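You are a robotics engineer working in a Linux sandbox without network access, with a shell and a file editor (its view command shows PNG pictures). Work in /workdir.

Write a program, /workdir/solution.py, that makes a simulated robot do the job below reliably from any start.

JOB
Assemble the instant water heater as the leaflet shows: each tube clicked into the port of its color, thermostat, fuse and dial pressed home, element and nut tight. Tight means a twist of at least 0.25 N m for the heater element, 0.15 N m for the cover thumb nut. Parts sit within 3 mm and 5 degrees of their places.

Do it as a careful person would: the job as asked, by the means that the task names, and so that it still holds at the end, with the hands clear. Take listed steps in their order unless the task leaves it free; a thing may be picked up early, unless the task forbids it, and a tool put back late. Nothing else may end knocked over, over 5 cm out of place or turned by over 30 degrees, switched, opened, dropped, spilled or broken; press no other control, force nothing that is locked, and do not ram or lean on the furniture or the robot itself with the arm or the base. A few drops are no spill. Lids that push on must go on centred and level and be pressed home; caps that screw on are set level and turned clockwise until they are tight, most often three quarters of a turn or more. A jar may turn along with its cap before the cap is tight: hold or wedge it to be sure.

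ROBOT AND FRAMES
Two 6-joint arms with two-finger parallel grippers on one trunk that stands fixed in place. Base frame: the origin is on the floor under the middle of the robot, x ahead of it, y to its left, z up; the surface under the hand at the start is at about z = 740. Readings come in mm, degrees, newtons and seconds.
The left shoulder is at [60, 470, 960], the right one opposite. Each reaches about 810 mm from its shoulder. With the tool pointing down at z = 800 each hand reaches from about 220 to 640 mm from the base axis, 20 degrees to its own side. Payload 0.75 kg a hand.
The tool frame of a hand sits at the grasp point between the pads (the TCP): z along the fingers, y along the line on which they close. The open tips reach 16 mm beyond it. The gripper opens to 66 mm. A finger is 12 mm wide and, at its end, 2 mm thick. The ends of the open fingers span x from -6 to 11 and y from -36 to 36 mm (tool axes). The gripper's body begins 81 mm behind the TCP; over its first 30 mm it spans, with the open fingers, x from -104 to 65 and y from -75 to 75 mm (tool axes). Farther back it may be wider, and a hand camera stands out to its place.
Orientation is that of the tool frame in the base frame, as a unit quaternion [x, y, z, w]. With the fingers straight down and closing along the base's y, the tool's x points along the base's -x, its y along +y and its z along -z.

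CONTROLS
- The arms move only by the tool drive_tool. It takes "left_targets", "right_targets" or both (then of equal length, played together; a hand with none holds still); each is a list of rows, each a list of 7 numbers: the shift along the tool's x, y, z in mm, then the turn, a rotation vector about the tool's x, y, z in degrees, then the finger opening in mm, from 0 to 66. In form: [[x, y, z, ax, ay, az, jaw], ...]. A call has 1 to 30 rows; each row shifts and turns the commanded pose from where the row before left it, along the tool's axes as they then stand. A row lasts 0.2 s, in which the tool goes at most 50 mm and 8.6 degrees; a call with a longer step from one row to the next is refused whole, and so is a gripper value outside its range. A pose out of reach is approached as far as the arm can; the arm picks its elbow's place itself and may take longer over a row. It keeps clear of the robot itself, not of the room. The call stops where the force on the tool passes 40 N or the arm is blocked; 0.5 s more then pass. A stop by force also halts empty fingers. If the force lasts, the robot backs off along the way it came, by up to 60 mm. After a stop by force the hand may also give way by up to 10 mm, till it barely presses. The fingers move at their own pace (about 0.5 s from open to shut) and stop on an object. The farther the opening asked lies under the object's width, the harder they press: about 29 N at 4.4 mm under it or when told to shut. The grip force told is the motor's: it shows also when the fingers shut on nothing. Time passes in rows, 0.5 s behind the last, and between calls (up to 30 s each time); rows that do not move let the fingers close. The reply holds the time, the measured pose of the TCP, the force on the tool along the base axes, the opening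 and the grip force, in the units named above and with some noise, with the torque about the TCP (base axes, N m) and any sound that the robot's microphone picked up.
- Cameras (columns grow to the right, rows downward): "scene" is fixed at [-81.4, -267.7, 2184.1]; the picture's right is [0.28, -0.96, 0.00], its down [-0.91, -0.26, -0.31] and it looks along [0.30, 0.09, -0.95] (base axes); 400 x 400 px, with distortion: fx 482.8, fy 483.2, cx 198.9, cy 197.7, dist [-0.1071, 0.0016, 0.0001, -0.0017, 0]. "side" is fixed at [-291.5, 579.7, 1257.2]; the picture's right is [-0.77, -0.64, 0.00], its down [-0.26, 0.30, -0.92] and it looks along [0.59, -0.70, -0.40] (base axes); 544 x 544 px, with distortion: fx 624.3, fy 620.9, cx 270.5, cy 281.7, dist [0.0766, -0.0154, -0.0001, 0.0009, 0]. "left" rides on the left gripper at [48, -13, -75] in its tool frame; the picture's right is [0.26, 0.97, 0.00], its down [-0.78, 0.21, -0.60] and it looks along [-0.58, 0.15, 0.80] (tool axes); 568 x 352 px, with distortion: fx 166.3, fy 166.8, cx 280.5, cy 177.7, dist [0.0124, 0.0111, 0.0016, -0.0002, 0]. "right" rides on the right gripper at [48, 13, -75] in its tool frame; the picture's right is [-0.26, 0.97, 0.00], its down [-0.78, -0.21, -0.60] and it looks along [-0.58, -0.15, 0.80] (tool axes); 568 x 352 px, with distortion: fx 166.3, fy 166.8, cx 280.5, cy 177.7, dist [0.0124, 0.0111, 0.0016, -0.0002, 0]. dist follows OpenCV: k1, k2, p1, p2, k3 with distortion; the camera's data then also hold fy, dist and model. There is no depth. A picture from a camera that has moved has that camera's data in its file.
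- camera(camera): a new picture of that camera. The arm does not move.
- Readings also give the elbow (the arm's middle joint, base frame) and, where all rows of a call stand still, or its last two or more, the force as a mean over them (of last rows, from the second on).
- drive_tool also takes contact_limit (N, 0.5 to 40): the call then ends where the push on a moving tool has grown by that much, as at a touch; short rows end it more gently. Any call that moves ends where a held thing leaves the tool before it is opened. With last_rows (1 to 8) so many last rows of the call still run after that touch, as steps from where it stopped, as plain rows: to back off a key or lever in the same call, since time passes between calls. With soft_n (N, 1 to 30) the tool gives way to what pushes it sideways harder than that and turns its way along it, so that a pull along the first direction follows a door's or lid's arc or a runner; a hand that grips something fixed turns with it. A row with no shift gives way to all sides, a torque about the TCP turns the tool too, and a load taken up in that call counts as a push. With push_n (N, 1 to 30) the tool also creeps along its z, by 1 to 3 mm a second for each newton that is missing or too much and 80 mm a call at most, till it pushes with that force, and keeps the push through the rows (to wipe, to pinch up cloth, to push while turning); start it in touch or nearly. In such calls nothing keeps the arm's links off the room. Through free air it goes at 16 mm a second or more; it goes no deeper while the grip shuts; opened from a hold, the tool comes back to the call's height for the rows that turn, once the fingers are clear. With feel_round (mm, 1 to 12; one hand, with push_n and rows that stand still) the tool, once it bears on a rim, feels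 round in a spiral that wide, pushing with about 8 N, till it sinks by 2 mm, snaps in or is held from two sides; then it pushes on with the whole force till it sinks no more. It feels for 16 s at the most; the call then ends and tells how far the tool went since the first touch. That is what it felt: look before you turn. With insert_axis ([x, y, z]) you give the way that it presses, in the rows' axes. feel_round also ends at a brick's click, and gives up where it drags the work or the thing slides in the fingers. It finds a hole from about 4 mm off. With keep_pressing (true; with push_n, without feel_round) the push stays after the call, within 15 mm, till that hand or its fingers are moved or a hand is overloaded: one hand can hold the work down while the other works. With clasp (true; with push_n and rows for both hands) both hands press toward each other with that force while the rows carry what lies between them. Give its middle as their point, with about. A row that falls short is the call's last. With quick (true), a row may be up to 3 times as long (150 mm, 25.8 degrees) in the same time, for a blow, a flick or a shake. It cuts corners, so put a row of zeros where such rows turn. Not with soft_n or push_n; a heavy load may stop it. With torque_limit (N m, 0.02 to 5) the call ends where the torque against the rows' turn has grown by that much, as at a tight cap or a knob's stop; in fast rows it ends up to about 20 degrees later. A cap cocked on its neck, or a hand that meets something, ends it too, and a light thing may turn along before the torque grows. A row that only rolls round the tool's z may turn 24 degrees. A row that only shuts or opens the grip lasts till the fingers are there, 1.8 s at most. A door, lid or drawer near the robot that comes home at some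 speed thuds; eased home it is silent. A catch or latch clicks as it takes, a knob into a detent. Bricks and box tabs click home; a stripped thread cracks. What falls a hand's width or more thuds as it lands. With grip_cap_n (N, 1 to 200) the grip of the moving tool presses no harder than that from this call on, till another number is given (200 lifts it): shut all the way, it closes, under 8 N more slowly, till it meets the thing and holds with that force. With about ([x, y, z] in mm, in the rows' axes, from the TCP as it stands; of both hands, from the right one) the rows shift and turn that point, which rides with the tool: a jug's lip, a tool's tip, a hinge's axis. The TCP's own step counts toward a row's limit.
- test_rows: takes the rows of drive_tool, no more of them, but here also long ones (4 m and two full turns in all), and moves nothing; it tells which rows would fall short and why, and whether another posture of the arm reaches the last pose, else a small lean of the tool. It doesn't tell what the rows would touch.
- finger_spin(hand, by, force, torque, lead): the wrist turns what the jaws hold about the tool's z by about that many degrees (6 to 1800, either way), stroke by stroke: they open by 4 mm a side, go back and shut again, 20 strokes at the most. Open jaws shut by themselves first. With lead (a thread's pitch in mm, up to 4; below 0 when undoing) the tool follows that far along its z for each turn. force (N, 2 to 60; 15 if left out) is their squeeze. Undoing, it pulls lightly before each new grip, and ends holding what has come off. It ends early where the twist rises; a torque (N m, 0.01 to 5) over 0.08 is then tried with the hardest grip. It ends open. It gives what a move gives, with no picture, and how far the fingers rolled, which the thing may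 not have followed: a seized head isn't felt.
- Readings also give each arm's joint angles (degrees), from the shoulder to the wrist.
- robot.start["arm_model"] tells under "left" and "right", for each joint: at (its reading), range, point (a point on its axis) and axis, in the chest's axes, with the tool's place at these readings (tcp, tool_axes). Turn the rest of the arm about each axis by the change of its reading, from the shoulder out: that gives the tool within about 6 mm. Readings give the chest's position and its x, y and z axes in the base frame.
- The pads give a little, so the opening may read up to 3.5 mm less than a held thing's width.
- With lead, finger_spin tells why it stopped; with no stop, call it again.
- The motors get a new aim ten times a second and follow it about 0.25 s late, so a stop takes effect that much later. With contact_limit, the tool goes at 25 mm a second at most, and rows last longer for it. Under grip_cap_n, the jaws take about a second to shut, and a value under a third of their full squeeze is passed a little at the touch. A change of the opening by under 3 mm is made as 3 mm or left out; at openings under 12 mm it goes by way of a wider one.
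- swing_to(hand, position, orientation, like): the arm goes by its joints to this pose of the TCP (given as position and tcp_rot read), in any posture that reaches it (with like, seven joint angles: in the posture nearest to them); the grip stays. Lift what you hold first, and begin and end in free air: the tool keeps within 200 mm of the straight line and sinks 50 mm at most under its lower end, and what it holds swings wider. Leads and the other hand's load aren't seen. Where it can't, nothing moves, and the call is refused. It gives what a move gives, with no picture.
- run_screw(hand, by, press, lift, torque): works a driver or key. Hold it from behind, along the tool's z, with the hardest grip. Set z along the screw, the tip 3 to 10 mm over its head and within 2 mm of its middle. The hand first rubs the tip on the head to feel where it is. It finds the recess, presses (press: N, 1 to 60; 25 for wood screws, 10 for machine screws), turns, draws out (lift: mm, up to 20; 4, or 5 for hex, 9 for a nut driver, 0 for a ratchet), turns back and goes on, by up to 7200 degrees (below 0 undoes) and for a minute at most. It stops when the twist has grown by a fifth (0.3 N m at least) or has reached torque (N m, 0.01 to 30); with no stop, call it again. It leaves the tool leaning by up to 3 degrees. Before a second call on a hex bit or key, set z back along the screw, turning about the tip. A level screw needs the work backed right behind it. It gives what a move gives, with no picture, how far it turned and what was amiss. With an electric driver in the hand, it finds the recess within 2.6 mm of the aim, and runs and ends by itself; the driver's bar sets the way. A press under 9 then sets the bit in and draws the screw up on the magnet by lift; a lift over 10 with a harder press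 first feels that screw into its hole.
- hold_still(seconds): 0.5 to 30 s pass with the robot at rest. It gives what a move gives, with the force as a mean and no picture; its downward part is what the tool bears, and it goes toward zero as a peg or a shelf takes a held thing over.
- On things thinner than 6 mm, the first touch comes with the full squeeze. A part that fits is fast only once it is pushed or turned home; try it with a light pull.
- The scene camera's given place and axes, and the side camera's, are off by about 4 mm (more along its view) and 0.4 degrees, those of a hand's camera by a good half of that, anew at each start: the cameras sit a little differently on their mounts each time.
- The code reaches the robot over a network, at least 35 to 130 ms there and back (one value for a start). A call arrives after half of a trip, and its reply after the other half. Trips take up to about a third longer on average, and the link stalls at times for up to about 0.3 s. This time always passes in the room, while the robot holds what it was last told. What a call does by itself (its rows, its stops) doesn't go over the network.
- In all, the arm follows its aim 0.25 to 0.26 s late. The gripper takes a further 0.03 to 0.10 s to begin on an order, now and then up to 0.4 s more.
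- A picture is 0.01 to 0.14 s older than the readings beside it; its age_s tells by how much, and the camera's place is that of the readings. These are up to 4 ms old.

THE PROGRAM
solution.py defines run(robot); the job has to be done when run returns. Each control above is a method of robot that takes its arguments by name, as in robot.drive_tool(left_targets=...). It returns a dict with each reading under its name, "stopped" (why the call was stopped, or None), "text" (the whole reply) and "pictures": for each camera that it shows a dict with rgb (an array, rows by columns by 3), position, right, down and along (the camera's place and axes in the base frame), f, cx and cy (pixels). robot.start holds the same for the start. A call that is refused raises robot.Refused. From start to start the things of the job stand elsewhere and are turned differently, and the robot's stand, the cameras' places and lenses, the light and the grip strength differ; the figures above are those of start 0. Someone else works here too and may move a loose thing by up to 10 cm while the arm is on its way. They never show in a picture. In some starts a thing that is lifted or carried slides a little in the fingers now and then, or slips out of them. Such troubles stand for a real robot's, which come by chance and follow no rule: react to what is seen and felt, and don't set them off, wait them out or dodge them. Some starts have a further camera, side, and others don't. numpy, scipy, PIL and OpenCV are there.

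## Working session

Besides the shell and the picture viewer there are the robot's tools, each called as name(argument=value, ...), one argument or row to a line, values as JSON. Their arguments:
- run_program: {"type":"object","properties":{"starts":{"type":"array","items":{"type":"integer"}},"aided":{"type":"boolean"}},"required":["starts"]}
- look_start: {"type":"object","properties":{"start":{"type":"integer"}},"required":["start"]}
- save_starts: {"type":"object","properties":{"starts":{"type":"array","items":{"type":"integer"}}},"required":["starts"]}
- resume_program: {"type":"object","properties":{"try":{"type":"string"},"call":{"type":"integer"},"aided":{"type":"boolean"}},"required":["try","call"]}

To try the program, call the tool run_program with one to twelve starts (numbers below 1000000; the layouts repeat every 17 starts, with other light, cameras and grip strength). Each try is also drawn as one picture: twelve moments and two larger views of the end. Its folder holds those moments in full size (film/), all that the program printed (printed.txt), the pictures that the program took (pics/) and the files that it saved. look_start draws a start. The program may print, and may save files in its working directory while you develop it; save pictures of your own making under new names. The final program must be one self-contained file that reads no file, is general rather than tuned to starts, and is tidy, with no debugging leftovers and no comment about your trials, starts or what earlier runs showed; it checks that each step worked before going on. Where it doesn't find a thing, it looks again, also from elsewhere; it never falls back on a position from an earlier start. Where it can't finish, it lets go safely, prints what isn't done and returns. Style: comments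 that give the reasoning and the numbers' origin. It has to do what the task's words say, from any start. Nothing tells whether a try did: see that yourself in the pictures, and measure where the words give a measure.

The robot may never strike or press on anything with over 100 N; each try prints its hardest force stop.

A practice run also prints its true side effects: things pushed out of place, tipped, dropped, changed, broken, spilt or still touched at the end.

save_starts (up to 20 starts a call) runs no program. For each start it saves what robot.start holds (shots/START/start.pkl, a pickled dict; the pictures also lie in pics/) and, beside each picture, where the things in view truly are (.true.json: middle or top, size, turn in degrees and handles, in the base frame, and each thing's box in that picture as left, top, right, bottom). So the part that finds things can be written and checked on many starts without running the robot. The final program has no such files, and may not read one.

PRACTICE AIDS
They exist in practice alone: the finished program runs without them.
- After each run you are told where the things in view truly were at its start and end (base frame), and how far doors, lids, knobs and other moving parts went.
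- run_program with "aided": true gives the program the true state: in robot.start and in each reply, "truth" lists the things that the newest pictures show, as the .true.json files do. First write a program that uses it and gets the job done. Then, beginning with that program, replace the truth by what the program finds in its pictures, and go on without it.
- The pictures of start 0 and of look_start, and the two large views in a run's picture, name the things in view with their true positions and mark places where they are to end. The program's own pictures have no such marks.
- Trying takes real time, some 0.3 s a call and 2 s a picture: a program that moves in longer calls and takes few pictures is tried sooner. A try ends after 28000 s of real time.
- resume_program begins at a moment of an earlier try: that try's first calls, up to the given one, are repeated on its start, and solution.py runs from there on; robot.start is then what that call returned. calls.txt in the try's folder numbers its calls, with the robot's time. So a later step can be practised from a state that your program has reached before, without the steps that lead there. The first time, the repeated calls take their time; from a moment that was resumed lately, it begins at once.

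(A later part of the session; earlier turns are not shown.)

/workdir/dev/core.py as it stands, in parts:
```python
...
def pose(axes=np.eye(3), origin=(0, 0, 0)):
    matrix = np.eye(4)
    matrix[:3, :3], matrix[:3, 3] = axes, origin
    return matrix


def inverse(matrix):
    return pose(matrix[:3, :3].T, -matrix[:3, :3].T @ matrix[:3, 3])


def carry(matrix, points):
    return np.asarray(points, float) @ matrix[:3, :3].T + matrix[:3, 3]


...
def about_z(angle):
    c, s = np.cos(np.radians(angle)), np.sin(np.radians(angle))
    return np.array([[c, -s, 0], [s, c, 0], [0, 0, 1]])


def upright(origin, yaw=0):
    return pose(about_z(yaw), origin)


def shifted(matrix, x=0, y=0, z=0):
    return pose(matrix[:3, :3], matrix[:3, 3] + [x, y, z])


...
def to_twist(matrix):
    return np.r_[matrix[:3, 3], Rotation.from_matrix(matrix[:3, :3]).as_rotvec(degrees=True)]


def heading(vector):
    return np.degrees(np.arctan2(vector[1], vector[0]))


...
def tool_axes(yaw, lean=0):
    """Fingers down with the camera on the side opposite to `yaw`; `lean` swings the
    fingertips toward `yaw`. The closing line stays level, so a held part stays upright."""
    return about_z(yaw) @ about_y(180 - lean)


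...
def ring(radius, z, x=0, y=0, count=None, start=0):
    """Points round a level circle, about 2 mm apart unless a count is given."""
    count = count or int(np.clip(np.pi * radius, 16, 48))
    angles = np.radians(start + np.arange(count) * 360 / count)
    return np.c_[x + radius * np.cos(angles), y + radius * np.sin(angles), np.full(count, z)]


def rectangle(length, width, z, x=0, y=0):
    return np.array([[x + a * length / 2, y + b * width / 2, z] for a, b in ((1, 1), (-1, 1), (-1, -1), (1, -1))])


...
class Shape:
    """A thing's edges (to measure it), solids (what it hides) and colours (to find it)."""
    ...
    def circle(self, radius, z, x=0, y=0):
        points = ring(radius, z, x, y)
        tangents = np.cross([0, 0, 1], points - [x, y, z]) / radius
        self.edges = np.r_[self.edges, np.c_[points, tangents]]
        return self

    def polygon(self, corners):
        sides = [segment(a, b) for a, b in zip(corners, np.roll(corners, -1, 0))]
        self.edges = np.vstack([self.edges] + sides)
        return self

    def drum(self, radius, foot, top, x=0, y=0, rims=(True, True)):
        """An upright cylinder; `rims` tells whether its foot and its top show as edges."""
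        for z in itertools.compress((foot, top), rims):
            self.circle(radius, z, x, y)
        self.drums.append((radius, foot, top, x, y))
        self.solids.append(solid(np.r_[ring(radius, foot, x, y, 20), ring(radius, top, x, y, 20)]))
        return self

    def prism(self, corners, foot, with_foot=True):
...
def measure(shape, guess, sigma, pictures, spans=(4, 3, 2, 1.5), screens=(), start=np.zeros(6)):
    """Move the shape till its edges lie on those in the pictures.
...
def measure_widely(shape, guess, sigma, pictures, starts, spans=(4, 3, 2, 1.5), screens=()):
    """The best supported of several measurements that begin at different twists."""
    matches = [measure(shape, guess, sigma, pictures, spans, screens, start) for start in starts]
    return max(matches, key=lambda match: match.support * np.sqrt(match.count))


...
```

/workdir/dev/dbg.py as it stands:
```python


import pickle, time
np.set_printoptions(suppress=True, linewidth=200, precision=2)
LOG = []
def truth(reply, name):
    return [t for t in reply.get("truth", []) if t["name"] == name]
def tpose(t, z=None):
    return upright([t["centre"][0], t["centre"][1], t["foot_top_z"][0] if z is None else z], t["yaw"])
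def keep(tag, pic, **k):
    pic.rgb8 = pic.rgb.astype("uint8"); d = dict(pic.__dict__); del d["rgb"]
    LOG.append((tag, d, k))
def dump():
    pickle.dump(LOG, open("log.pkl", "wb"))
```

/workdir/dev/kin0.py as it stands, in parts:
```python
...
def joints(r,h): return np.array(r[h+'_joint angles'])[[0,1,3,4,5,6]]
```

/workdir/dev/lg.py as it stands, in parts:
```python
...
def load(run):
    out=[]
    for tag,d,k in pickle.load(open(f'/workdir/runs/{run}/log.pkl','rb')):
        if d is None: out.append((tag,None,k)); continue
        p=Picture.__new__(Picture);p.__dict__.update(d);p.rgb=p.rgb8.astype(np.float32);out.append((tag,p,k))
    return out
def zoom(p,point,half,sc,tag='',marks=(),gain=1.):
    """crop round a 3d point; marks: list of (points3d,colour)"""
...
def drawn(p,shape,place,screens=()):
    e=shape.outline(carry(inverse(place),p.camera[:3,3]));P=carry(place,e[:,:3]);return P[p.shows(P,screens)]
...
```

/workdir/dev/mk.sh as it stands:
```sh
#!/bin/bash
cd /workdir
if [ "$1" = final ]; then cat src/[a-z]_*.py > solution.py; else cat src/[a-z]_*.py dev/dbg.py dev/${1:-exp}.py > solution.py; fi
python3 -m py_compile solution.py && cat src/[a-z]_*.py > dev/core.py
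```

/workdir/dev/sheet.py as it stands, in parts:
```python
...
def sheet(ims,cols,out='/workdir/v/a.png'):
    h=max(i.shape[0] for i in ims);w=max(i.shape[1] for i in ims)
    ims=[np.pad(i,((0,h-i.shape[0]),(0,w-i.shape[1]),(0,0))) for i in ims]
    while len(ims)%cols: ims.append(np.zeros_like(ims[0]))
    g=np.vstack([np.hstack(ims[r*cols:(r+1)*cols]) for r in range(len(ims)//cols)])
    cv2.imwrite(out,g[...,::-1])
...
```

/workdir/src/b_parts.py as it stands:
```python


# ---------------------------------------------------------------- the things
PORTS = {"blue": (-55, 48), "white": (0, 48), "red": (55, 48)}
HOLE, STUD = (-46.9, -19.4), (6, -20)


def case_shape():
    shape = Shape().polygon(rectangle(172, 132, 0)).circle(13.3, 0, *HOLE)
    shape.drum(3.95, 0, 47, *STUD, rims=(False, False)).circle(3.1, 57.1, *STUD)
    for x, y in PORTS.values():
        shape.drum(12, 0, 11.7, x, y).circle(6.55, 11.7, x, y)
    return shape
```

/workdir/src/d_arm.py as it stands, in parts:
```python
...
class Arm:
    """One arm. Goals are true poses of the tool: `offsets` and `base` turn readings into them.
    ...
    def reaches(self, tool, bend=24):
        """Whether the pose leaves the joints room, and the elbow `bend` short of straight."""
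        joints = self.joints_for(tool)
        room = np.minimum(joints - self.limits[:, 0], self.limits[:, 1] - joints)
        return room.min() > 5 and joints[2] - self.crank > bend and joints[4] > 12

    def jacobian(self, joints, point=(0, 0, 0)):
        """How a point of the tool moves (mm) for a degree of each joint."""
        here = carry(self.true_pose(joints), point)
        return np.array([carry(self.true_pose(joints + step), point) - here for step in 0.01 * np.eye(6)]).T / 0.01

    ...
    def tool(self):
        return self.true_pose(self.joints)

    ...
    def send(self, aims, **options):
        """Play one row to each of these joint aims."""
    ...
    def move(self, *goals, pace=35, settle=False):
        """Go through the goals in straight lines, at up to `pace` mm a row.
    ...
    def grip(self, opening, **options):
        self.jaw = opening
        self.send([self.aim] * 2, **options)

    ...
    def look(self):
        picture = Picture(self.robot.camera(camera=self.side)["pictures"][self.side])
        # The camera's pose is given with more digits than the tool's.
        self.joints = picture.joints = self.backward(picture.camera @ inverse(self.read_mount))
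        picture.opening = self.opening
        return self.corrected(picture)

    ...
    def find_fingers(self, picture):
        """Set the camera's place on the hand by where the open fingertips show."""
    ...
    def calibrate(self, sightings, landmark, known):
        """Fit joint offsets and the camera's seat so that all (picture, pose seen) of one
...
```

View /workdir/v/a.png

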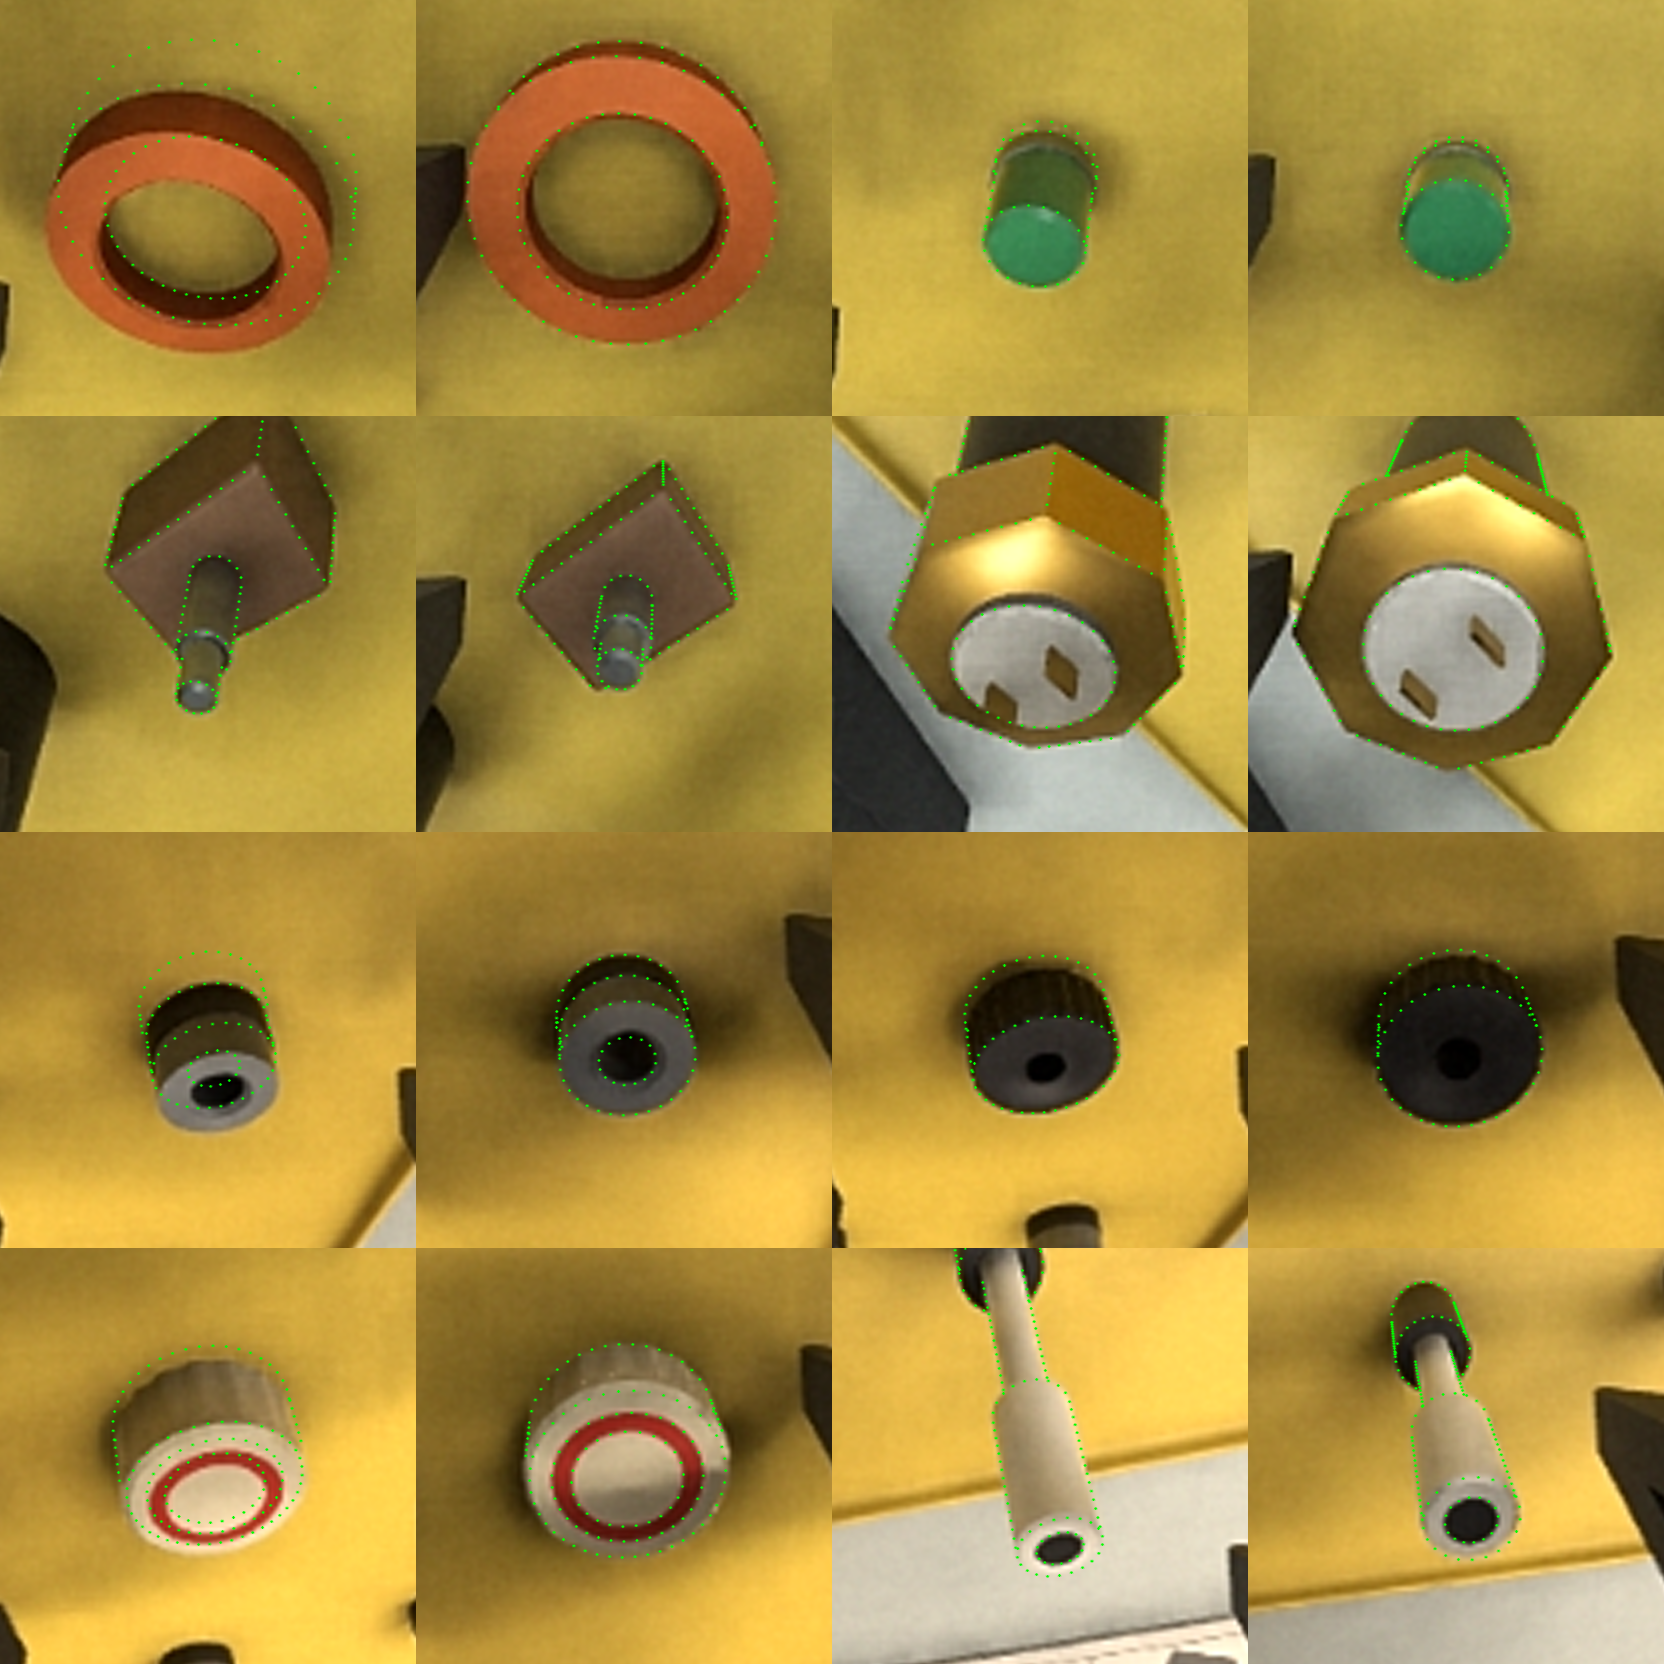

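```bash
cd /workdir && python3 - <<'EOF'
import re
s=open('src/b_parts.py').read()
s='''

# ---------------------------------------------------------------- the things
# Sizes are measured in close-up pictures. A part's frame is the middle of its foot.
PORTS = {"blue": (-55, 48), "white": (0, 48), "red": (55, 48)}
HOLE, STUD = (-46.9, -19.4), (6, -20)


def case_shape():
    shape = Shape().polygon(rectangle(172, 132, 0)).circle(13.3, 0, *HOLE)
    shape.drum(3.95, 0, 47, *STUD, rims=(False, False)).circle(3.1, 57.1, *STUD)
    for x, y in PORTS.values():
        shape.drum(12, 0, 11.7, x, y).circle(6.55, 11.7, x, y)
    return shape


SHAPES = {
    "gasket": Shape().drum(21, 0, 8).circle(14.4, 8),
    "element": Shape().prism(ring(22, 83, count=8), 70).circle(11.9, 86),
    "thermostat": Shape().prism(rectangle(29.8, 21.7, 20), 0).drum(4.1, 20, 36).drum(3, 36, 45, rims=(False, True)),
    "fuse": Shape().drum(7.4, 0, 16, rims=(False, True)).circle(7.9, 0),
    "collet": Shape().drum(9.9, 6, 14).circle(4.2, 14),
    "cover": Shape().prism(rectangle(162, 86, 35, -6.3), 0).drum(15, 35, 49).circle(4.8, 49)
                    .circle(5.3, 35, 45.5, 14.2).polygon(rectangle(52.5, 36, 35, -52.3)),
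    "nut": Shape().drum(12, 0, 12).circle(3.3, 12),
    "dial": Shape().drum(14.9, 0, 13, rims=(True, False)).circle(14.1, 14).circle(10.9, 14).circle(8, 14),
    "tube": Shape().drum(7, 70, 100).circle(3.85, 100).drum(4.05, 0, 70, rims=(False, False)),
}
'''
open('src/b_parts.py','w').write(s)
EOF
dev/mk.sh; cat > dev/t1.py <<'EOF'
from gfit import *
L=load('007_start12')
N={'heater gasket':'gasket','thermal fuse':'fuse','thermostat':'thermostat','heater element':'element','port collet':'collet','cover thumb nut':'nut','thermostat dial':'dial','white vent tube':'tube','wiring cover':'cover'}
out=[]
for i,(tag,p,k) in enumerate(L):
    if 't' in k:
        t=k['t'];c=np.array(t['centre'][:2]);s=np.array([60,-470]);c=s+about_z(1.05)[:2,:2]@(c-s)
        P=upright([*c,t['foot_top_z'][0]],t['yaw']+1.05);sh=SHAPES[N[tag]]
        if tag=='wiring cover': P=P@upright([6.3,0,0])
        st=[(x,y,0,0,0,0) for x in range(-9,10,3) for y in range(-9,10,3)]
        big=tag=='wiring cover'
        m=measure_widely(sh,P,(10,10,5,3*big,3*big,3),[p],st,(6,4,3,2,1.5))
    elif 'case' in k or tag=='cal':
        P=L[5][2]['case']
        m=measure_widely(case_shape(),P,(10,10,5,3,3,3),[p],[(x,y,0,0,0,0) for x in(-4,0,4) for y in(-4,0,4)]+([to_twist(inverse(P)@k['place'])] if 'place' in k else []),(6,4,3,2,1.5))
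    else: continue
    d=m.place[:3,3]-P[:3,3];r=Rotation.from_matrix(m.place[:3,:3]@P[:3,:3].T).as_rotvec(degrees=True)
    print(i,tag[:12].ljust(12),np.round(p.joints),'%.2f'%m.support,m.count,np.round(d,1),np.round(r,2))
    out.append((i,tag,p.joints,inverse(p.camera)@m.place,P,m.support,m.spread,inverse(p.tool)@p.camera))
pickle.dump(out,open('dev/obs12.pkl','wb'))
EOF
python3 dev/t1.py; cat runs/007_start12/calls.txt | sed -n 60,75p
```

```text
0 cal          [49. 24. 67. -1. 90.  0.] 0.94 485 [  9.3 -13.9  -4.3] [-2.69 -1.33 -0.03]
1 cal          [ 52.  23.  73.  -3.  86. -67.] 0.95 437 [ 2.7  1.  -3.8] [-0.   -0.46 -0.2 ]
2 cal          [47. 23. 73. -3. 85. 69.] 0.93 428 [ 0.6  1.5 -4.8] [-0.09  0.07  1.17]
3 cal          [49. 11. 95. -4. 45.  1.] 0.87 288 [ 1.8  0.3 -3.5] [-0.57 -0.25  0.53]
4 cal          [ 49.   3. 103.  -3.  75.   0.] 0.91 464 [ 0.5 -0.6 -1.1] [-0.04 -0.26 -0.19]
5 hole         [53. 33. 67. -3. 81.  1.] 0.84 349 [ 0.4 -0.1 -0.3] [-0.04  0.03 -0.04]
6 hole         [53. 17. 97. -4. 42.  1.] 0.83 308 [ 0.5 -0.2 -0.3] [-0.15  0.02 -0.17]
7 hole         [ 53.  33.  68.  -3.  80. -69.] 0.90 298 [ 0.2 -0.3 -0.1] [-0.   -0.25 -0.07]
8 hole         [53. 33. 68. -3. 80. 70.] 0.91 366 [ 0.2 -0.   0.1] [-0.07 -0.15 -0.09]
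9 bracket      [48. 15. 97. -3. 69.  0.] 0.92 404 [ 0.7 -0.1  0.2] [-0.1  -0.18 -0.19]
10 bracket      [ 48.   1. 118.  -3.  36.   1.] 0.92 417 [ 1.4 -0.3 -0.2] [-0.09 -0.12 -0.23]
11 bracket      [ 48.  15.  96.  -3.  70. -69.] 0.93 390 [ 0.9 -0.2  0.1] [-0.   -0.06 -0.11]
12 bracket      [48. 15. 96. -3. 70. 69.] 0.89 301 [0.9 0.2 0.1] [-0.1  -0.42 -0.06]
13 ring         [ 53.  13. 100.  -3.  68.   1.] 0.90 383 [ 0.5 -0.6  0.1] [-0.14 -0.09 -0.23]
14 ring         [ 53.  -0. 121.  -4.  35.   1.] 0.93 417 [ 1.5 -0.7 -0.7] [-0.12 -0.24 -0.2 ]
15 ring         [ 53.  13.  99.  -3.  68. -69.] 0.90 346 [ 0.6 -0.5 -0.2] [-0.02 -0.04 -0.14]
16 ring         [53. 13. 99. -3. 69. 70.] 0.93 308 [ 0.4 -0.2 -0.3] [-0.09 -0.39 -0.04]
17 port         [46. 40. 58. -3. 83.  0.] 0.88 276 [0.5 0.2 0.3] [ 0.1   0.01 -0.05]
18 port         [46. 23. 89. -4. 44.  1.] 0.82 258 [ 1.2  0.2 -0. ] [-0.01 -0.02 -0.18]
19 port         [ 46.  40.  57.  -3.  84. -69.] 0.93 272 [ 0.7 -0.3  0.7] [ 0.16 -0.07 -0.11]
20 port         [46. 40. 57. -3. 84. 70.] 0.90 364 [0.8 0.3 0.3] [-0.08 -0.13 -0.06]
21 cal          [-63.  42.  36.   1.  83.  -0.] 0.93 507 [12.1 -1.7 -0.6] [ 1.5  -2.47 -0.44]
22 cal          [-63.  46.  39.   4.  62.   1.] 0.94 396 [-2.  -2.6  0.6] [ 0.23  0.61 -0.3 ]
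23 cal          [-65.  42.  40.  16.  90. -51.] 0.95 340 [ 0.8 -0.1  0.4] [-0.59 -0.6   0.22]
24 cal          [-61.  43.  38.  -7.  90.  51.] 0.92 379 [ 1.9 -0.5  1. ] [ 0.11  0.07 -0.36]
25 cal          [-63.  35.  55.   5.  91.   1.] 0.90 482 [0.4 1.3 0.5] [-0.11 -0.56 -0.2 ]
28 heater gaske [-42.  26. 112.   5.  42.  -0.] 0.96 112 [ 4.  -2.5  1. ] [ 0.  0. -0.]
29 heater gaske [ -41.   19.  134. -169.    3.  171.] 0.95 123 [ 7.  -6.6  2.1] [-0. -0. -0.]
30 heater gaske [-41.  23. 111.   4.  44. -69.] 0.90 113 [ 2.6 -2.8  0.7] [ 0.  0. -0.]
31 heater gaske [-41.  23. 111.   4.  45.  70.] 0.93 121 [ 5.  -3.   0.8] [-0.  0. -0.]
32 heater gaske [-41.  29. 112.   4.  39.   1.] 0.98 112 [ 4.1 -2.6  0.7] [ 0.  0. -0.]
33 thermal fuse [-35.  33.  96.   4.  51.   0.] 0.94 53 [ 4.  -3.3 -1.1] [-0. -0. -0.]
34 thermal fuse [-35.  24. 122.   0.   4.   4.] 0.81 54 [ 5.5 -5.2 -4.6] [-0. -0. -0.]
35 thermal fuse [-35.  31.  95.   4.  53. -69.] 0.89 53 [ 2.4 -3.5 -1.4] [ 0. -0. -0.]
36 thermal fuse [-35.  32.  95.   4.  53.  70.] 0.98 53 [ 4.5 -4.7 -2.5] [-0.  0.  0.]
37 thermal fuse [-35.  36.  96.   4.  48.   1.] 0.92 53 [ 4.4 -3.5 -1.4] [-0. -0. -0.]
38 thermostat   [-48.  29.  98.   4.  53.   1.] 0.89 161 [ 4.7 -2.4 -0.8] [ 0.    0.   -1.21]
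39 thermostat   [-48.  18. 123.  -0.   8.   5.] 0.90 157 [ 4.4 -3.8 -2.6] [ 0.   -0.   -0.67]
40 thermostat   [-48.  28.  98.   4.  53. -69.] 0.81 162 [ 3.3 -1.9 -1.8] [ 0.    0.   -0.38]
41 thermostat   [-48.  29.  97.   4.  54.  70.] 0.83 162 [ 5.  -3.9 -1.5] [-0.    0.   -0.88]
42 thermostat   [-48.  31.  98.   4.  50.   0.] 0.87 159 [ 4.3 -2.6 -0.3] [ 0.    0.   -0.84]
43 heater eleme [-54.  34.  79.   4.  67.   0.] 0.94 139 [ 3.6 -1.6  1.1] [ 0.    0.   -0.87]
44 heater eleme [-53.  20. 109.   3.  21.   2.] 0.93 163 [ 3.  -2.  -0.7] [ 0.    0.   -0.96]
45 heater eleme [-54.  33.  79.   4.  67. -69.] 0.89 149 [ 2.2 -2.2  0.9] [-0.    0.   -0.96]
46 heater eleme [-54.  34.  79.   5.  67.  70.] 0.96 149 [ 4.5 -2.6  1.2] [ 0.    0.   -1.01]
47 heater eleme [-54.  35.  81.   4.  63.   0.] 0.95 140 [ 3.5 -2.   1.3] [ 0.    0.   -0.98]
48 wiring cover [-35.  58.  42.   4.  80.  -0.] 0.97 314 [ 2.8 -3.   0.1] [ 0.44  0.33 -1.03]
49 wiring cover [-35.  38.  86.   3.  26.   1.] 0.91 333 [ 3.2 -3.8 -0.9] [ 0.35  0.17 -1.11]
50 wiring cover [-35.  57.  42.   4.  80. -70.] 0.94 269 [ 2.  -4.2  1.2] [ 0.48  0.5  -0.98]
51 wiring cover [-35.  58.  41.   4.  81.  70.] 0.92 279 [ 4.8 -4.   0.9] [ 0.33  0.16 -1.04]
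54 port collet  [ 24.  24. 116.  -3.  41.   0.] 0.92 71 [ 4.1 -0.3  3.8] [-0. -0. -0.]
55 port collet  [  23.   17.  138.  174.    5. -177.] 0.77 71 [ 6.3 -0.5  4.6] [ 0. -0. -0.]
56 port collet  [ 23.  23. 116.  -3.  41. -70.] 0.93 71 [ 4.3 -0.5  3.5] [ 0. -0. -0.]
57 port collet  [ 23.  23. 116.  -3.  41.  70.] 0.91 70 [4.2 0.2 4.1] [-0. -0. -0.]
58 port collet  [ 23.  27. 116.  -2.  37.  -0.] 0.87 71 [ 3.9 -0.5  3.8] [-0. -0. -0.]
59 cover thumb  [ 25.  14. 134.  -3.  32.   0.] 0.80 84 [2.9 0.  4.1] [-0. -0. -0.]
60 cover thumb  [  24.   10.  155.  172.   14. -175.] 0.84 85 [ 5.2 -0.2  3.9] [-0.  0.  0.]
61 cover thumb  [ 24.  14. 134.  -1.  32. -73.] 0.86 84 [4.  0.9 1. ] [ 0. -0. -0.]
62 cover thumb  [ 24.  14. 134.  -1.  32.  67.] 0.88 83 [4.1 0.9 3.3] [-0. -0. -0.]
63 cover thumb  [ 24.  18. 134.  -1.  28.  -3.] 0.67 83 [4.9 0.5 1.2] [ 0. -0. -0.]
64 thermostat d [  4.  11. 138.  -2.  31.  -2.] 0.93 136 [ 4.5 -0.4  2.6] [ 0.  0. -0.]
65 thermostat d [   4.    7.  158.  171.   15. -174.] 0.60 138 [ 9.6 -1.3  0.8] [-0.  0.  0.]
66 thermostat d [  4.  11. 138.  -1.  31. -73.] 0.95 137 [ 4.2 -0.4  3.2] [ 0. -0. -0.]
67 thermostat d [  4.  11. 137.  -1.  31.  68.] 0.54 136 [  7.3  -7.3 -11.3] [-0.  0.  0.]
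68 thermostat d [  5.  16. 138.  -1.  26.  -2.] 0.91 137 [ 4.5 -0.4  3. ] [ 0. -0. -0.]
69 white vent t [11. 26. 90. -2. 64. -1.] 0.85 134 [3.6 0.6 2.9] [-0.  0. -0.]
70 white vent t [ 10.  13. 118.   0.  20.  -3.] 0.73 142 [3.9 0.1 3.2] [0. 0. 0.]
71 white vent t [ 10.  27.  90.  -2.  64. -71.] 0.75 136 [ 4.1  3.7 -0.7] [-0. -0.  0.]
72 white vent t [10. 27. 90. -2. 64. 68.] 0.86 129 [3.6 0.6 2.6] [ 0. -0. -0.]
73 white vent t [10. 28. 92. -2. 60. -1.] 0.85 136 [3.6 0.9 3.1] [ 0.  0. -0.]
60 120.6 s drive_tool
61 120.6 s camera
62 124.4 s drive_tool
63 124.4 s camera
64 131.0 s drive_tool
65 131.1 s camera
66 134.8 s drive_tool
67 134.9 s camera
68 138.5 s drive_tool
69 138.6 s camera
70 142.1 s drive_tool
71 142.2 s camera
72 144.4 s drive_tool
73 144.4 s camera
74 147.0 s drive_tool
75 149.1 s drive_tool
```

```bash
cd /workdir && cat >> dev/dbg.py <<'EOF'
NAMES={'gasket':'heater gasket','fuse':'thermal fuse','thermostat':'thermostat','element':'heater element','collet':'port collet','nut':'cover thumb nut','dial':'thermostat dial','tube':'white vent tube','cover':'wiring cover'}
def state(tag,arm,**k):
    r=arm.reply;s=arm.side
    LOG.append((tag,None,dict(k,aim=arm.aim.copy(),q=arm.joints.copy(),F=np.array(r.get(s+'_mean force',r[s+'_force'])),M=np.array(r[s+'_wrist_torque']),tool=arm.tool,open=arm.opening,grip=r[s+'_gripper_force'],text=r['text'],t=r['t'],stopped=r['stopped'])))
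def extra(r):
    return ' | '.join(l for l in r['text'].split('\n') if not l.startswith(('t:','left_','right_','chest','left ','right ')))[:300]
def survey(arm, case, views, known):
    S=[]
    for k,(yaw,lean,out,side,z) in enumerate(views):
        head=heading(case[:3,3]-arm.shoulder)
        p=case[:3,3]+about_z(head)@[out,side,z]
        goal=pose(tool_axes(head+yaw,lean),p)
        while not arm.reaches(goal): goal=shifted(goal,*(about_z(head)@[-5,0,0]))
        arm.move(goal)
        pic=arm.look()
        if k==0: arm.find_fingers(pic)
        if k==0:
            starts=[(x,y,0,0,0,0) for x in(-24,-12,0,12,24) for y in(-24,-12,0,12,24)]
            m=measure_widely(case_shape(),case,(20,20,10,5,5,8),[pic],starts,(10,8,6,4,3,2,1.5))
        else: m=measure_widely(case_shape(),case,(10,10,5,3,3,3),[pic],[(x,y,0,0,0,0) for x in(-6,0,6) for y in(-6,0,6)],(6,4,3,2,1.5))
        if m.support>.5:
            S.append((pic,m.place))
            case=arm.calibrate(S,case,known)
    print('offsets',arm.offsets,arm.base,to_twist(inverse(arm.read_mount)@arm.mount),case[:3,3],heading(case[:3,0]))
    return case
RV=[(0,0,10,0,130),(70,0,0,20,110),(-70,0,0,-20,110),(0,30,40,0,110),(0,0,-100,0,100)]
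LV=[(0,20,0,0,140),(0,35,20,0,120),(50,15,-20,20,120),(-50,15,-20,-20,120),(0,0,-150,0,100)]
def run(robot):
    try: main(robot)
    except Exception:
        import traceback;print(traceback.format_exc()[-700:])
    dump()
EOF
cat > dev/exp.py <<'EOF'
def main(robot):
    L,R=Arm(robot,'left'),Arm(robot,'right')
    case0=case=tpose(truth(robot.start,'instant heater case')[0],882)
    L.move(shifted(L.tool,z=1050-L.tool[2,3]),pose(tool_axes(-30),(330,300,1000)))
    case=survey(R,case,RV,False)
    W=case@inverse(case0)
    p=carry(case,[0,12,0]);head=heading(p-R.shoulder)
    R.jaw=0
    R.move(pose(tool_axes(head),p+[0,0,110]),pose(tool_axes(head),p+[0,0,40]),settle=True);state('free',R)
    R.move(pose(tool_axes(head),p+[0,0,14]),pace=5);state('touch',R)
    a0=R.aim.copy();J=R.jacobian(R.joints);print(J[2])
    d=np.array([0,1,.8,0,0,0.])
    def go(a,tag):
        s=R.aim.copy();R.send([s+(a-s)*k/5 for k in range(1,6)]+[a]*3);state(tag,R)
        print(tag,R.aim-R.joints-R.lead,LOG[-1][2]['F'],LOG[-1][2]['M'],carry(inverse(case),carry(R.tool,[3.8,0,16])),R.reply['stopped'])
    for k in (1,2,3): go(a0+k*d,'k%d'%k)
    for j,amp in enumerate((1.5,1,1.2,1.5,1.5,2)):
        for s in(1,-1): go(a0+3*d+s*amp*np.eye(6)[j],'j%d'%j)
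    go(a0+4*d,'k4');go(a0+5*d,'k5');go(a0,'k0')
    R.move(pose(tool_axes(head),p+[0,0,110]))
    R.jaw=66
    T=robot.camera(camera='scene')
    for nm,up,w in(('collet',7,20),('nut',2,24),('dial',3,30),('tube',80,14)):
        P=W@tpose(truth(T,NAMES[nm])[0]);head=heading(P[:3,3]-R.shoulder);P=upright(P[:3,3],head);sh=SHAPES[nm]
        G=pose(tool_axes(0),(-2,0,up+16))
        R.move(pose(tool_axes(head),[*P[:2,3],960]),shifted(P@G,z=30));pic=R.look()
        m=measure_widely(sh,P,(10,10,4,0,0,0),[pic],[(x,y,0,0,0,0) for x in range(-9,10,3) for y in range(-9,10,3)],(6,4,3,2,1.5));P=m.place
        R.jaw=w+24
        R.move(shifted(P@G,z=20),settle=True);state('hover',R);e0=to_twist(inverse(P@G)@R.tool)
        R.move(P@G,pace=5);pic=R.look();m=measure(sh,P,(3,3,3,0,0,0),[pic]);keep('pre',pic,nm=nm,place=m.place)
        print(nm,'%.2f'%m.support,e0,to_twist(inverse(P@G)@R.tool),to_twist(inverse(m.place@G)@R.tool));P=m.place
        R.grip(0);state('shut',R);pic=R.look();m=measure(sh,P,(3,3,3,5,5,0),[pic]);keep('shut',pic,nm=nm,place=m.place)
        H=inverse(R.tool)@m.place;print(' shut',R.opening,R.reply['right_gripper_force'],'%.2f'%m.support,to_twist(G@H),m.spread)
        at=R.tool
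        R.move(shifted(at,z=45),pace=8);pic=R.look();m=measure(sh,R.tool@H,(3,3,3,5,5,0),[pic]);keep('up',pic,nm=nm,place=m.place)
        H=inverse(R.tool)@m.place;print(' up',R.opening,'%.2f'%m.support,to_twist(G@H),extra(R.reply))
        R.move(shifted(at,z=20),settle=True);R.move(at,pace=5);R.grip(w+20);R.move(pose(tool_axes(head),[*P[:2,3],960]));R.jaw=66
EOF
dev/mk.sh
```

```text
(no output)
```

run_program(
  starts=[12],
  aided=true,
)

```text
start 12: the program ran to its end; ended at 173 s after 86 calls; force stops 5, the hardest at 46 N; side effects: none; picture: runs/008_start12/film.png
truly, at the start (base frame, mm): instant heater case middle [369.0, -122.0, 839.0], turned -114.0 degrees; heater gasket middle [345.0, 223.0, 748.0], turned -89.0 degrees; port collet middle [401.0, -320.0, 751.0], turned -86.0 degrees; port collet middle [406.0, -390.0, 751.0], turned -86.0 degrees; port collet middle [411.0, -460.0, 751.0], turned -86.0 degrees; wiring cover middle [535.0, 155.0, 768.0], turned -89.0 degrees; heater element middle [351.0, 83.0, 790.0], turned -89.0 degrees; thermostat middle [350.0, 153.0, 766.0], turned -89.0 degrees; thermal fuse middle [420.0, 224.0, 752.0], turned -89.0 degrees; cover thumb nut middle [323.0, -346.0, 750.0], turned -86.0 degrees; thermostat dial middle [330.0, -445.0, 751.0], turned -86.0 degrees; blue inlet tube middle [501.0, -313.0, 794.0], turned -86.0 degrees; white vent tube middle [506.0, -383.0, 794.0], turned -86.0 degrees; red outlet tube middle [511.0, -452.0, 794.0], turned -86.0 degrees; tube tray middle [426.0, -388.0, 757.0], turned -86.0 degrees; heater tray middle [450.0, 154.0, 778.0], turned -89.0 degrees
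truly, at the end (base frame, mm): instant heater case middle [369.0, -122.0, 839.0], turned -114.0 degrees; heater gasket middle [345.0, 223.0, 748.0], turned -89.0 degrees; port collet middle [550.0, -285.0, 752.0], turned -92.0 degrees; port collet middle [405.0, -383.0, 751.0], turned -89.0 degrees; port collet middle [406.0, -453.0, 751.0], turned -89.0 degrees; wiring cover middle [535.0, 155.0, 768.0], turned -89.0 degrees; heater element middle [351.0, 83.0, 790.0], turned -89.0 degrees; thermostat middle [350.0, 153.0, 766.0], turned -89.0 degrees; thermal fuse middle [420.0, 224.0, 752.0], turned -89.0 degrees; cover thumb nut middle [325.0, -338.0, 750.0], turned -85.0 degrees; thermostat dial middle [326.0, -437.0, 751.0], turned -89.0 degrees; blue inlet tube middle [505.0, -311.0, 794.0], turned -86.0 degrees; white vent tube middle [506.0, -382.0, 794.0], turned -111.0 degrees; red outlet tube middle [507.0, -451.0, 794.0], turned -85.0 degrees; tube tray middle [425.0, -382.0, 757.0], turned -89.0 degrees; instant water heater leaflet middle [798.0, -344.0, 873.0], turned -88.0 degrees

j4 [ 0.4   3.79  2.52  0.75  1.3  -0.21] [ 4.09  1.79 30.93] [ 0.26 -0.19  0.  ] [ 6.48 15.88 -0.54] None
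j4 [ 0.  0.  0.  0.  0. -0.] [-0.4 -1.  -0.5] [0.01 0.   0.03] [ 6.21 15.58 -0.42] stopped in row 6 (right hand): the force on the tool passed its limit at 42 N (the readings are from after the stop); the commanded pose is now the measured one
j5 [0.48 3.99 2.19 0.68 0.3  0.49] [ 6.04  3.73 35.44] [-0.18  0.34  0.24] [ 6.27 16.26 -0.54] None
j5 [ 0.48  3.83  2.45  0.53 -0.05 -0.83] [-4.51 -6.43 30.5 ] [ 0.11  0.03 -0.27] [ 6.21 15.95 -0.51] None
k4 [ 0.  0.  0.  0.  0. -0.] [-1.3 -1.2  0.8] [0.03 0.02 0.01] [ 6.1  15.24 -0.31] stopped in row 4 (right hand): the force on the tool passed its limit at 42 N (the readings are from after the stop); the commanded pose is now the measured one
k5 [ 0.  0.  0.  0.  0. -0.] [-1.4 -1.5 -0.1] [ 0.07  0.03 -0.08] [ 6.02 15.29 -0.29] stopped in row 5 (right hand): the force on the tool passed its limit at 46 N (the readings are from after the stop); the commanded pose is now the measured one
k0 [ 0.43  0.74  0.26  0.47 -0.29  0.28] [-5.24 -7.82  5.13] [ 0.05 -0.14  0.07] [ 5.88 15.38 -0.29] None
collet 0.89 [ -2.26   1.55 -23.6    0.13  -0.46  -0.14] [ 3.21 -0.2   3.66  0.11  0.87 -0.16] [ 3.59 -0.29  3.55  0.11  0.87 -0.16]
 shut 19.6 32.8 0.82 [ 4.18 -0.17  3.59 -0.21 -1.52 -0.15] [0.62 0.41 0.71 1.73 1.5  0.  ]
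 up 0.0 0.00 [ 4.18 -0.17  3.59 -0.21 -1.52 -0.15] stops so far: 5, the hardest at 46 N | stopped in row 7 (right hand): the held thing left the tool; the commanded pose is now the measured one
nut 0.57 [ -0.43  -0.62 -20.6   -0.02  -0.18   0.1 ] [ 0.04 -1.94 -0.52  0.4  -0.05  0.18] [-0.46 -1.9   0.39  0.4  -0.05  0.18]
 shut 22.9 33.1 0.75 [ 1.08 -0.62 -1.02 -0.38 -4.09  0.35] [0.48 0.37 0.66 1.86 1.39 0.  ]
 up 22.9 0.84 [ 1.52 -0.72 -1.47 -0.77 -5.58  0.34] stops so far: 5, the hardest at 46 N
dial 0.92 [ -0.07   3.11 -21.5   -0.13  -0.32  -0.05] [ 0.48 -0.81  0.04  0.12  0.17  0.19] [ 0.49 -0.52 -0.1   0.12  0.17  0.19]
 shut 28.6 33.0 0.92 [ 1.01 -0.11  0.18 -0.12 -0.7  -0.14] [0.3  0.21 0.36 0.82 0.63 0.  ]
 up 28.6 0.96 [ 1.01 -0.06  0.15  0.03 -0.65 -0.14] stops so far: 5, the hardest at 46 N
tube 0.78 [  0.24   0.51 -13.12  -0.32   0.47  -0.26] [-0.22 -1.13  1.06  0.13  0.07 -0.05] [-0.05 -0.9   0.62  0.13  0.07 -0.05]
 shut 12.6 32.7 0.69 [ 0.6   1.44  2.71  1.1  -0.9  -0.08] [1.19 0.4  0.96 0.26 0.8  0.  ]
 up 12.6 0.77 [-1.55  0.83  2.01  0.72  0.87 -0.07] stops so far: 5, the hardest at 46 N
```

```bash
cd /workdir && head -20 runs/008_start12/printed.txt | cut -c1-170; cat > dev/t1.py <<'EOF'
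from gfit import *
L=load('008_start12')
ims=[zoom(p,carry(k['place'],[0,0,10 if k['nm']!='tube' else 60]),70,2.8,tag+k['nm'],marks=[(drawn(p,SHAPES[k['nm']],k['place']),(0,255,0))],gain=1.3) for tag,p,k in L if p is not None]
sheet(ims,3)
print([k['text'] for tag,p,k in L if p is None][3])
EOF
python3 dev/t1.py
```

```text
offsets [-0.   -0.31 -0.12  2.82 -0.37 -0.26] [ 0.    0.   -0.01] [-0.67 -1.24 -4.15 -0.31  0.1   0.24] [ 364.5  -115.78  880.1 ] -113.65011474797318
[ 0.   -8.2  -4.9  -0.01 -0.    0.  ]
k1 [ 0.19  1.97  0.65  0.19  0.11 -0.13] [ 0.86 -0.06 16.06] [-0.09  0.07 -0.02] [ 5.35 12.39 -0.36] None
k2 [ 0.14  3.01  1.38  0.35  0.19 -0.24] [ 4.68  3.85 27.06] [-0.09  0.36  0.03] [ 5.42 12.56 -0.39] None
k3 [ 0.2   4.12  2.    0.29  0.42 -0.17] [ 4.84  3.51 36.  ] [-0.08  0.4  -0.04] [ 5.51 12.75 -0.38] None
j0 [ 1.52  4.1   2.03  0.68  0.37 -0.48] [ 4.31 -1.21 33.91] [ 0.08  0.25 -0.01] [ 5.55 12.68 -0.44] None
j0 [-1.18  4.1   2.03 -0.09  0.45 -0.16] [-1.3   2.57 33.98] [-0.01  0.23  0.08] [ 5.15 12.54 -0.43] None
j1 [ 0.  0.  0.  0.  0. -0.] [-4.84 -6.16 38.38] [-0.1  -0.03  0.04] [ 6.39 15.34 -0.28] stopped in row 8 (right hand): the force on the tool passed its limit at 40 N (th
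j1 [ 0.62  3.17  1.88  0.24  0.65 -0.25] [ 7.55  5.35 28.61] [-0.08  0.3  -0.22] [ 6.32 15.9  -0.58] None
j2 [0. 0. 0. 0. 0. 0.] [ 9.73  7.46 39.33] [ 0.04 -0.03  0.05] [ 6.12 15.38 -0.48] stopped in row 7 (right hand): the force on the tool passed its limit at 42 N (the read
j2 [ 0.6   3.85  1.22  0.3   0.03 -0.27] [-4.01 -6.04 30.96] [ 0.    0.25 -0.09] [ 6.12 16.04 -0.57] None
j3 [ 0.86  3.72  2.63  1.15 -0.28 -0.03] [ 0.95 -2.29 34.69] [-0.1   0.03  0.06] [ 6.18 15.81 -0.57] None
j3 [ 0.16  3.81  2.46 -0.16 -0.05 -0.42] [ 4.44  4.92 38.4 ] [ 0.12  0.38 -0.18] [ 6.22 16.1  -0.63] None
j4 [ 0.4   3.79  2.52  0.75  1.3  -0.21] [ 4.09  1.79 30.93] [ 0.26 -0.19  0.  ] [ 6.48 15.88 -0.54] None
j4 [ 0.  0.  0.  0.  0. -0.] [-0.4 -1.  -0.5] [0.01 0.   0.03] [ 6.21 15.58 -0.42] stopped in row 6 (right hand): the force on the tool passed its limit at 42 N (the read
j5 [0.48 3.99 2.19 0.68 0.3  0.49] [ 6.04  3.73 35.44] [-0.18  0.34  0.24] [ 6.27 16.26 -0.54] None
j5 [ 0.48  3.83  2.45  0.53 -0.05 -0.83] [-4.51 -6.43 30.5 ] [ 0.11  0.03 -0.27] [ 6.21 15.95 -0.51] None
k4 [ 0.  0.  0.  0.  0. -0.] [-1.3 -1.2  0.8] [0.03 0.02 0.01] [ 6.1  15.24 -0.31] stopped in row 4 (right hand): the force on the tool passed its limit at 42 N (the read
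k5 [ 0.  0.  0.  0.  0. -0.] [-1.4 -1.5 -0.1] [ 0.07  0.03 -0.08] [ 6.02 15.29 -0.29] stopped in row 5 (right hand): the force on the tool passed its limit at 46 N (the r
k0 [ 0.43  0.74  0.26  0.47 -0.29  0.28] [-5.24 -7.82  5.13] [ 0.05 -0.14  0.07] [ 5.88 15.38 -0.29] None
t: 38.9
left_position: [328.2, 302.0, 997.2]
left_tcp_rot: [0.261, 0.965, 0.006, 0.001]
left_force: [-0.5, 0.9, 0.2]
left_mean force: [-0.31, 0.94, 0.45]
left_wrist_torque: [-0.02, 0.09, -0.03]
left_grip_width: 66.0
left_gripper_force: 0.0
left_joint angles: [32.5, -6.6, 0.0, 109.8, -0.7, 77.0, 2.4]
left_elbow: [81.0, 457.1, 1265.1]
right_position: [381.6, -130.8, 892.9]
right_tcp_rot: [-0.41, 0.912, -0.025, 0.007]
right_force: [3.7, 5.0, 27.9]
right_mean force: [4.68, 3.85, 27.06]
right_wrist_torque: [-0.09, 0.36, 0.03]
right_grip_width: 0.0
right_gripper_force: 26.4
right_joint angles: [47.8, 26.9, 0.0, 84.3, -3.1, 69.2, 0.4]
right_elbow: [187.0, -330.1, 1201.1]
right joints allow a turn about the tool's z of: [170.0, -170.0]
chest position: [-0.2, 0.1, 960.0]
chest axes: [[1.0, 0.0, 0.0003], [0.0, 1.0, -0.0001], [-0.0003, 0.0001, 1.0]]
```

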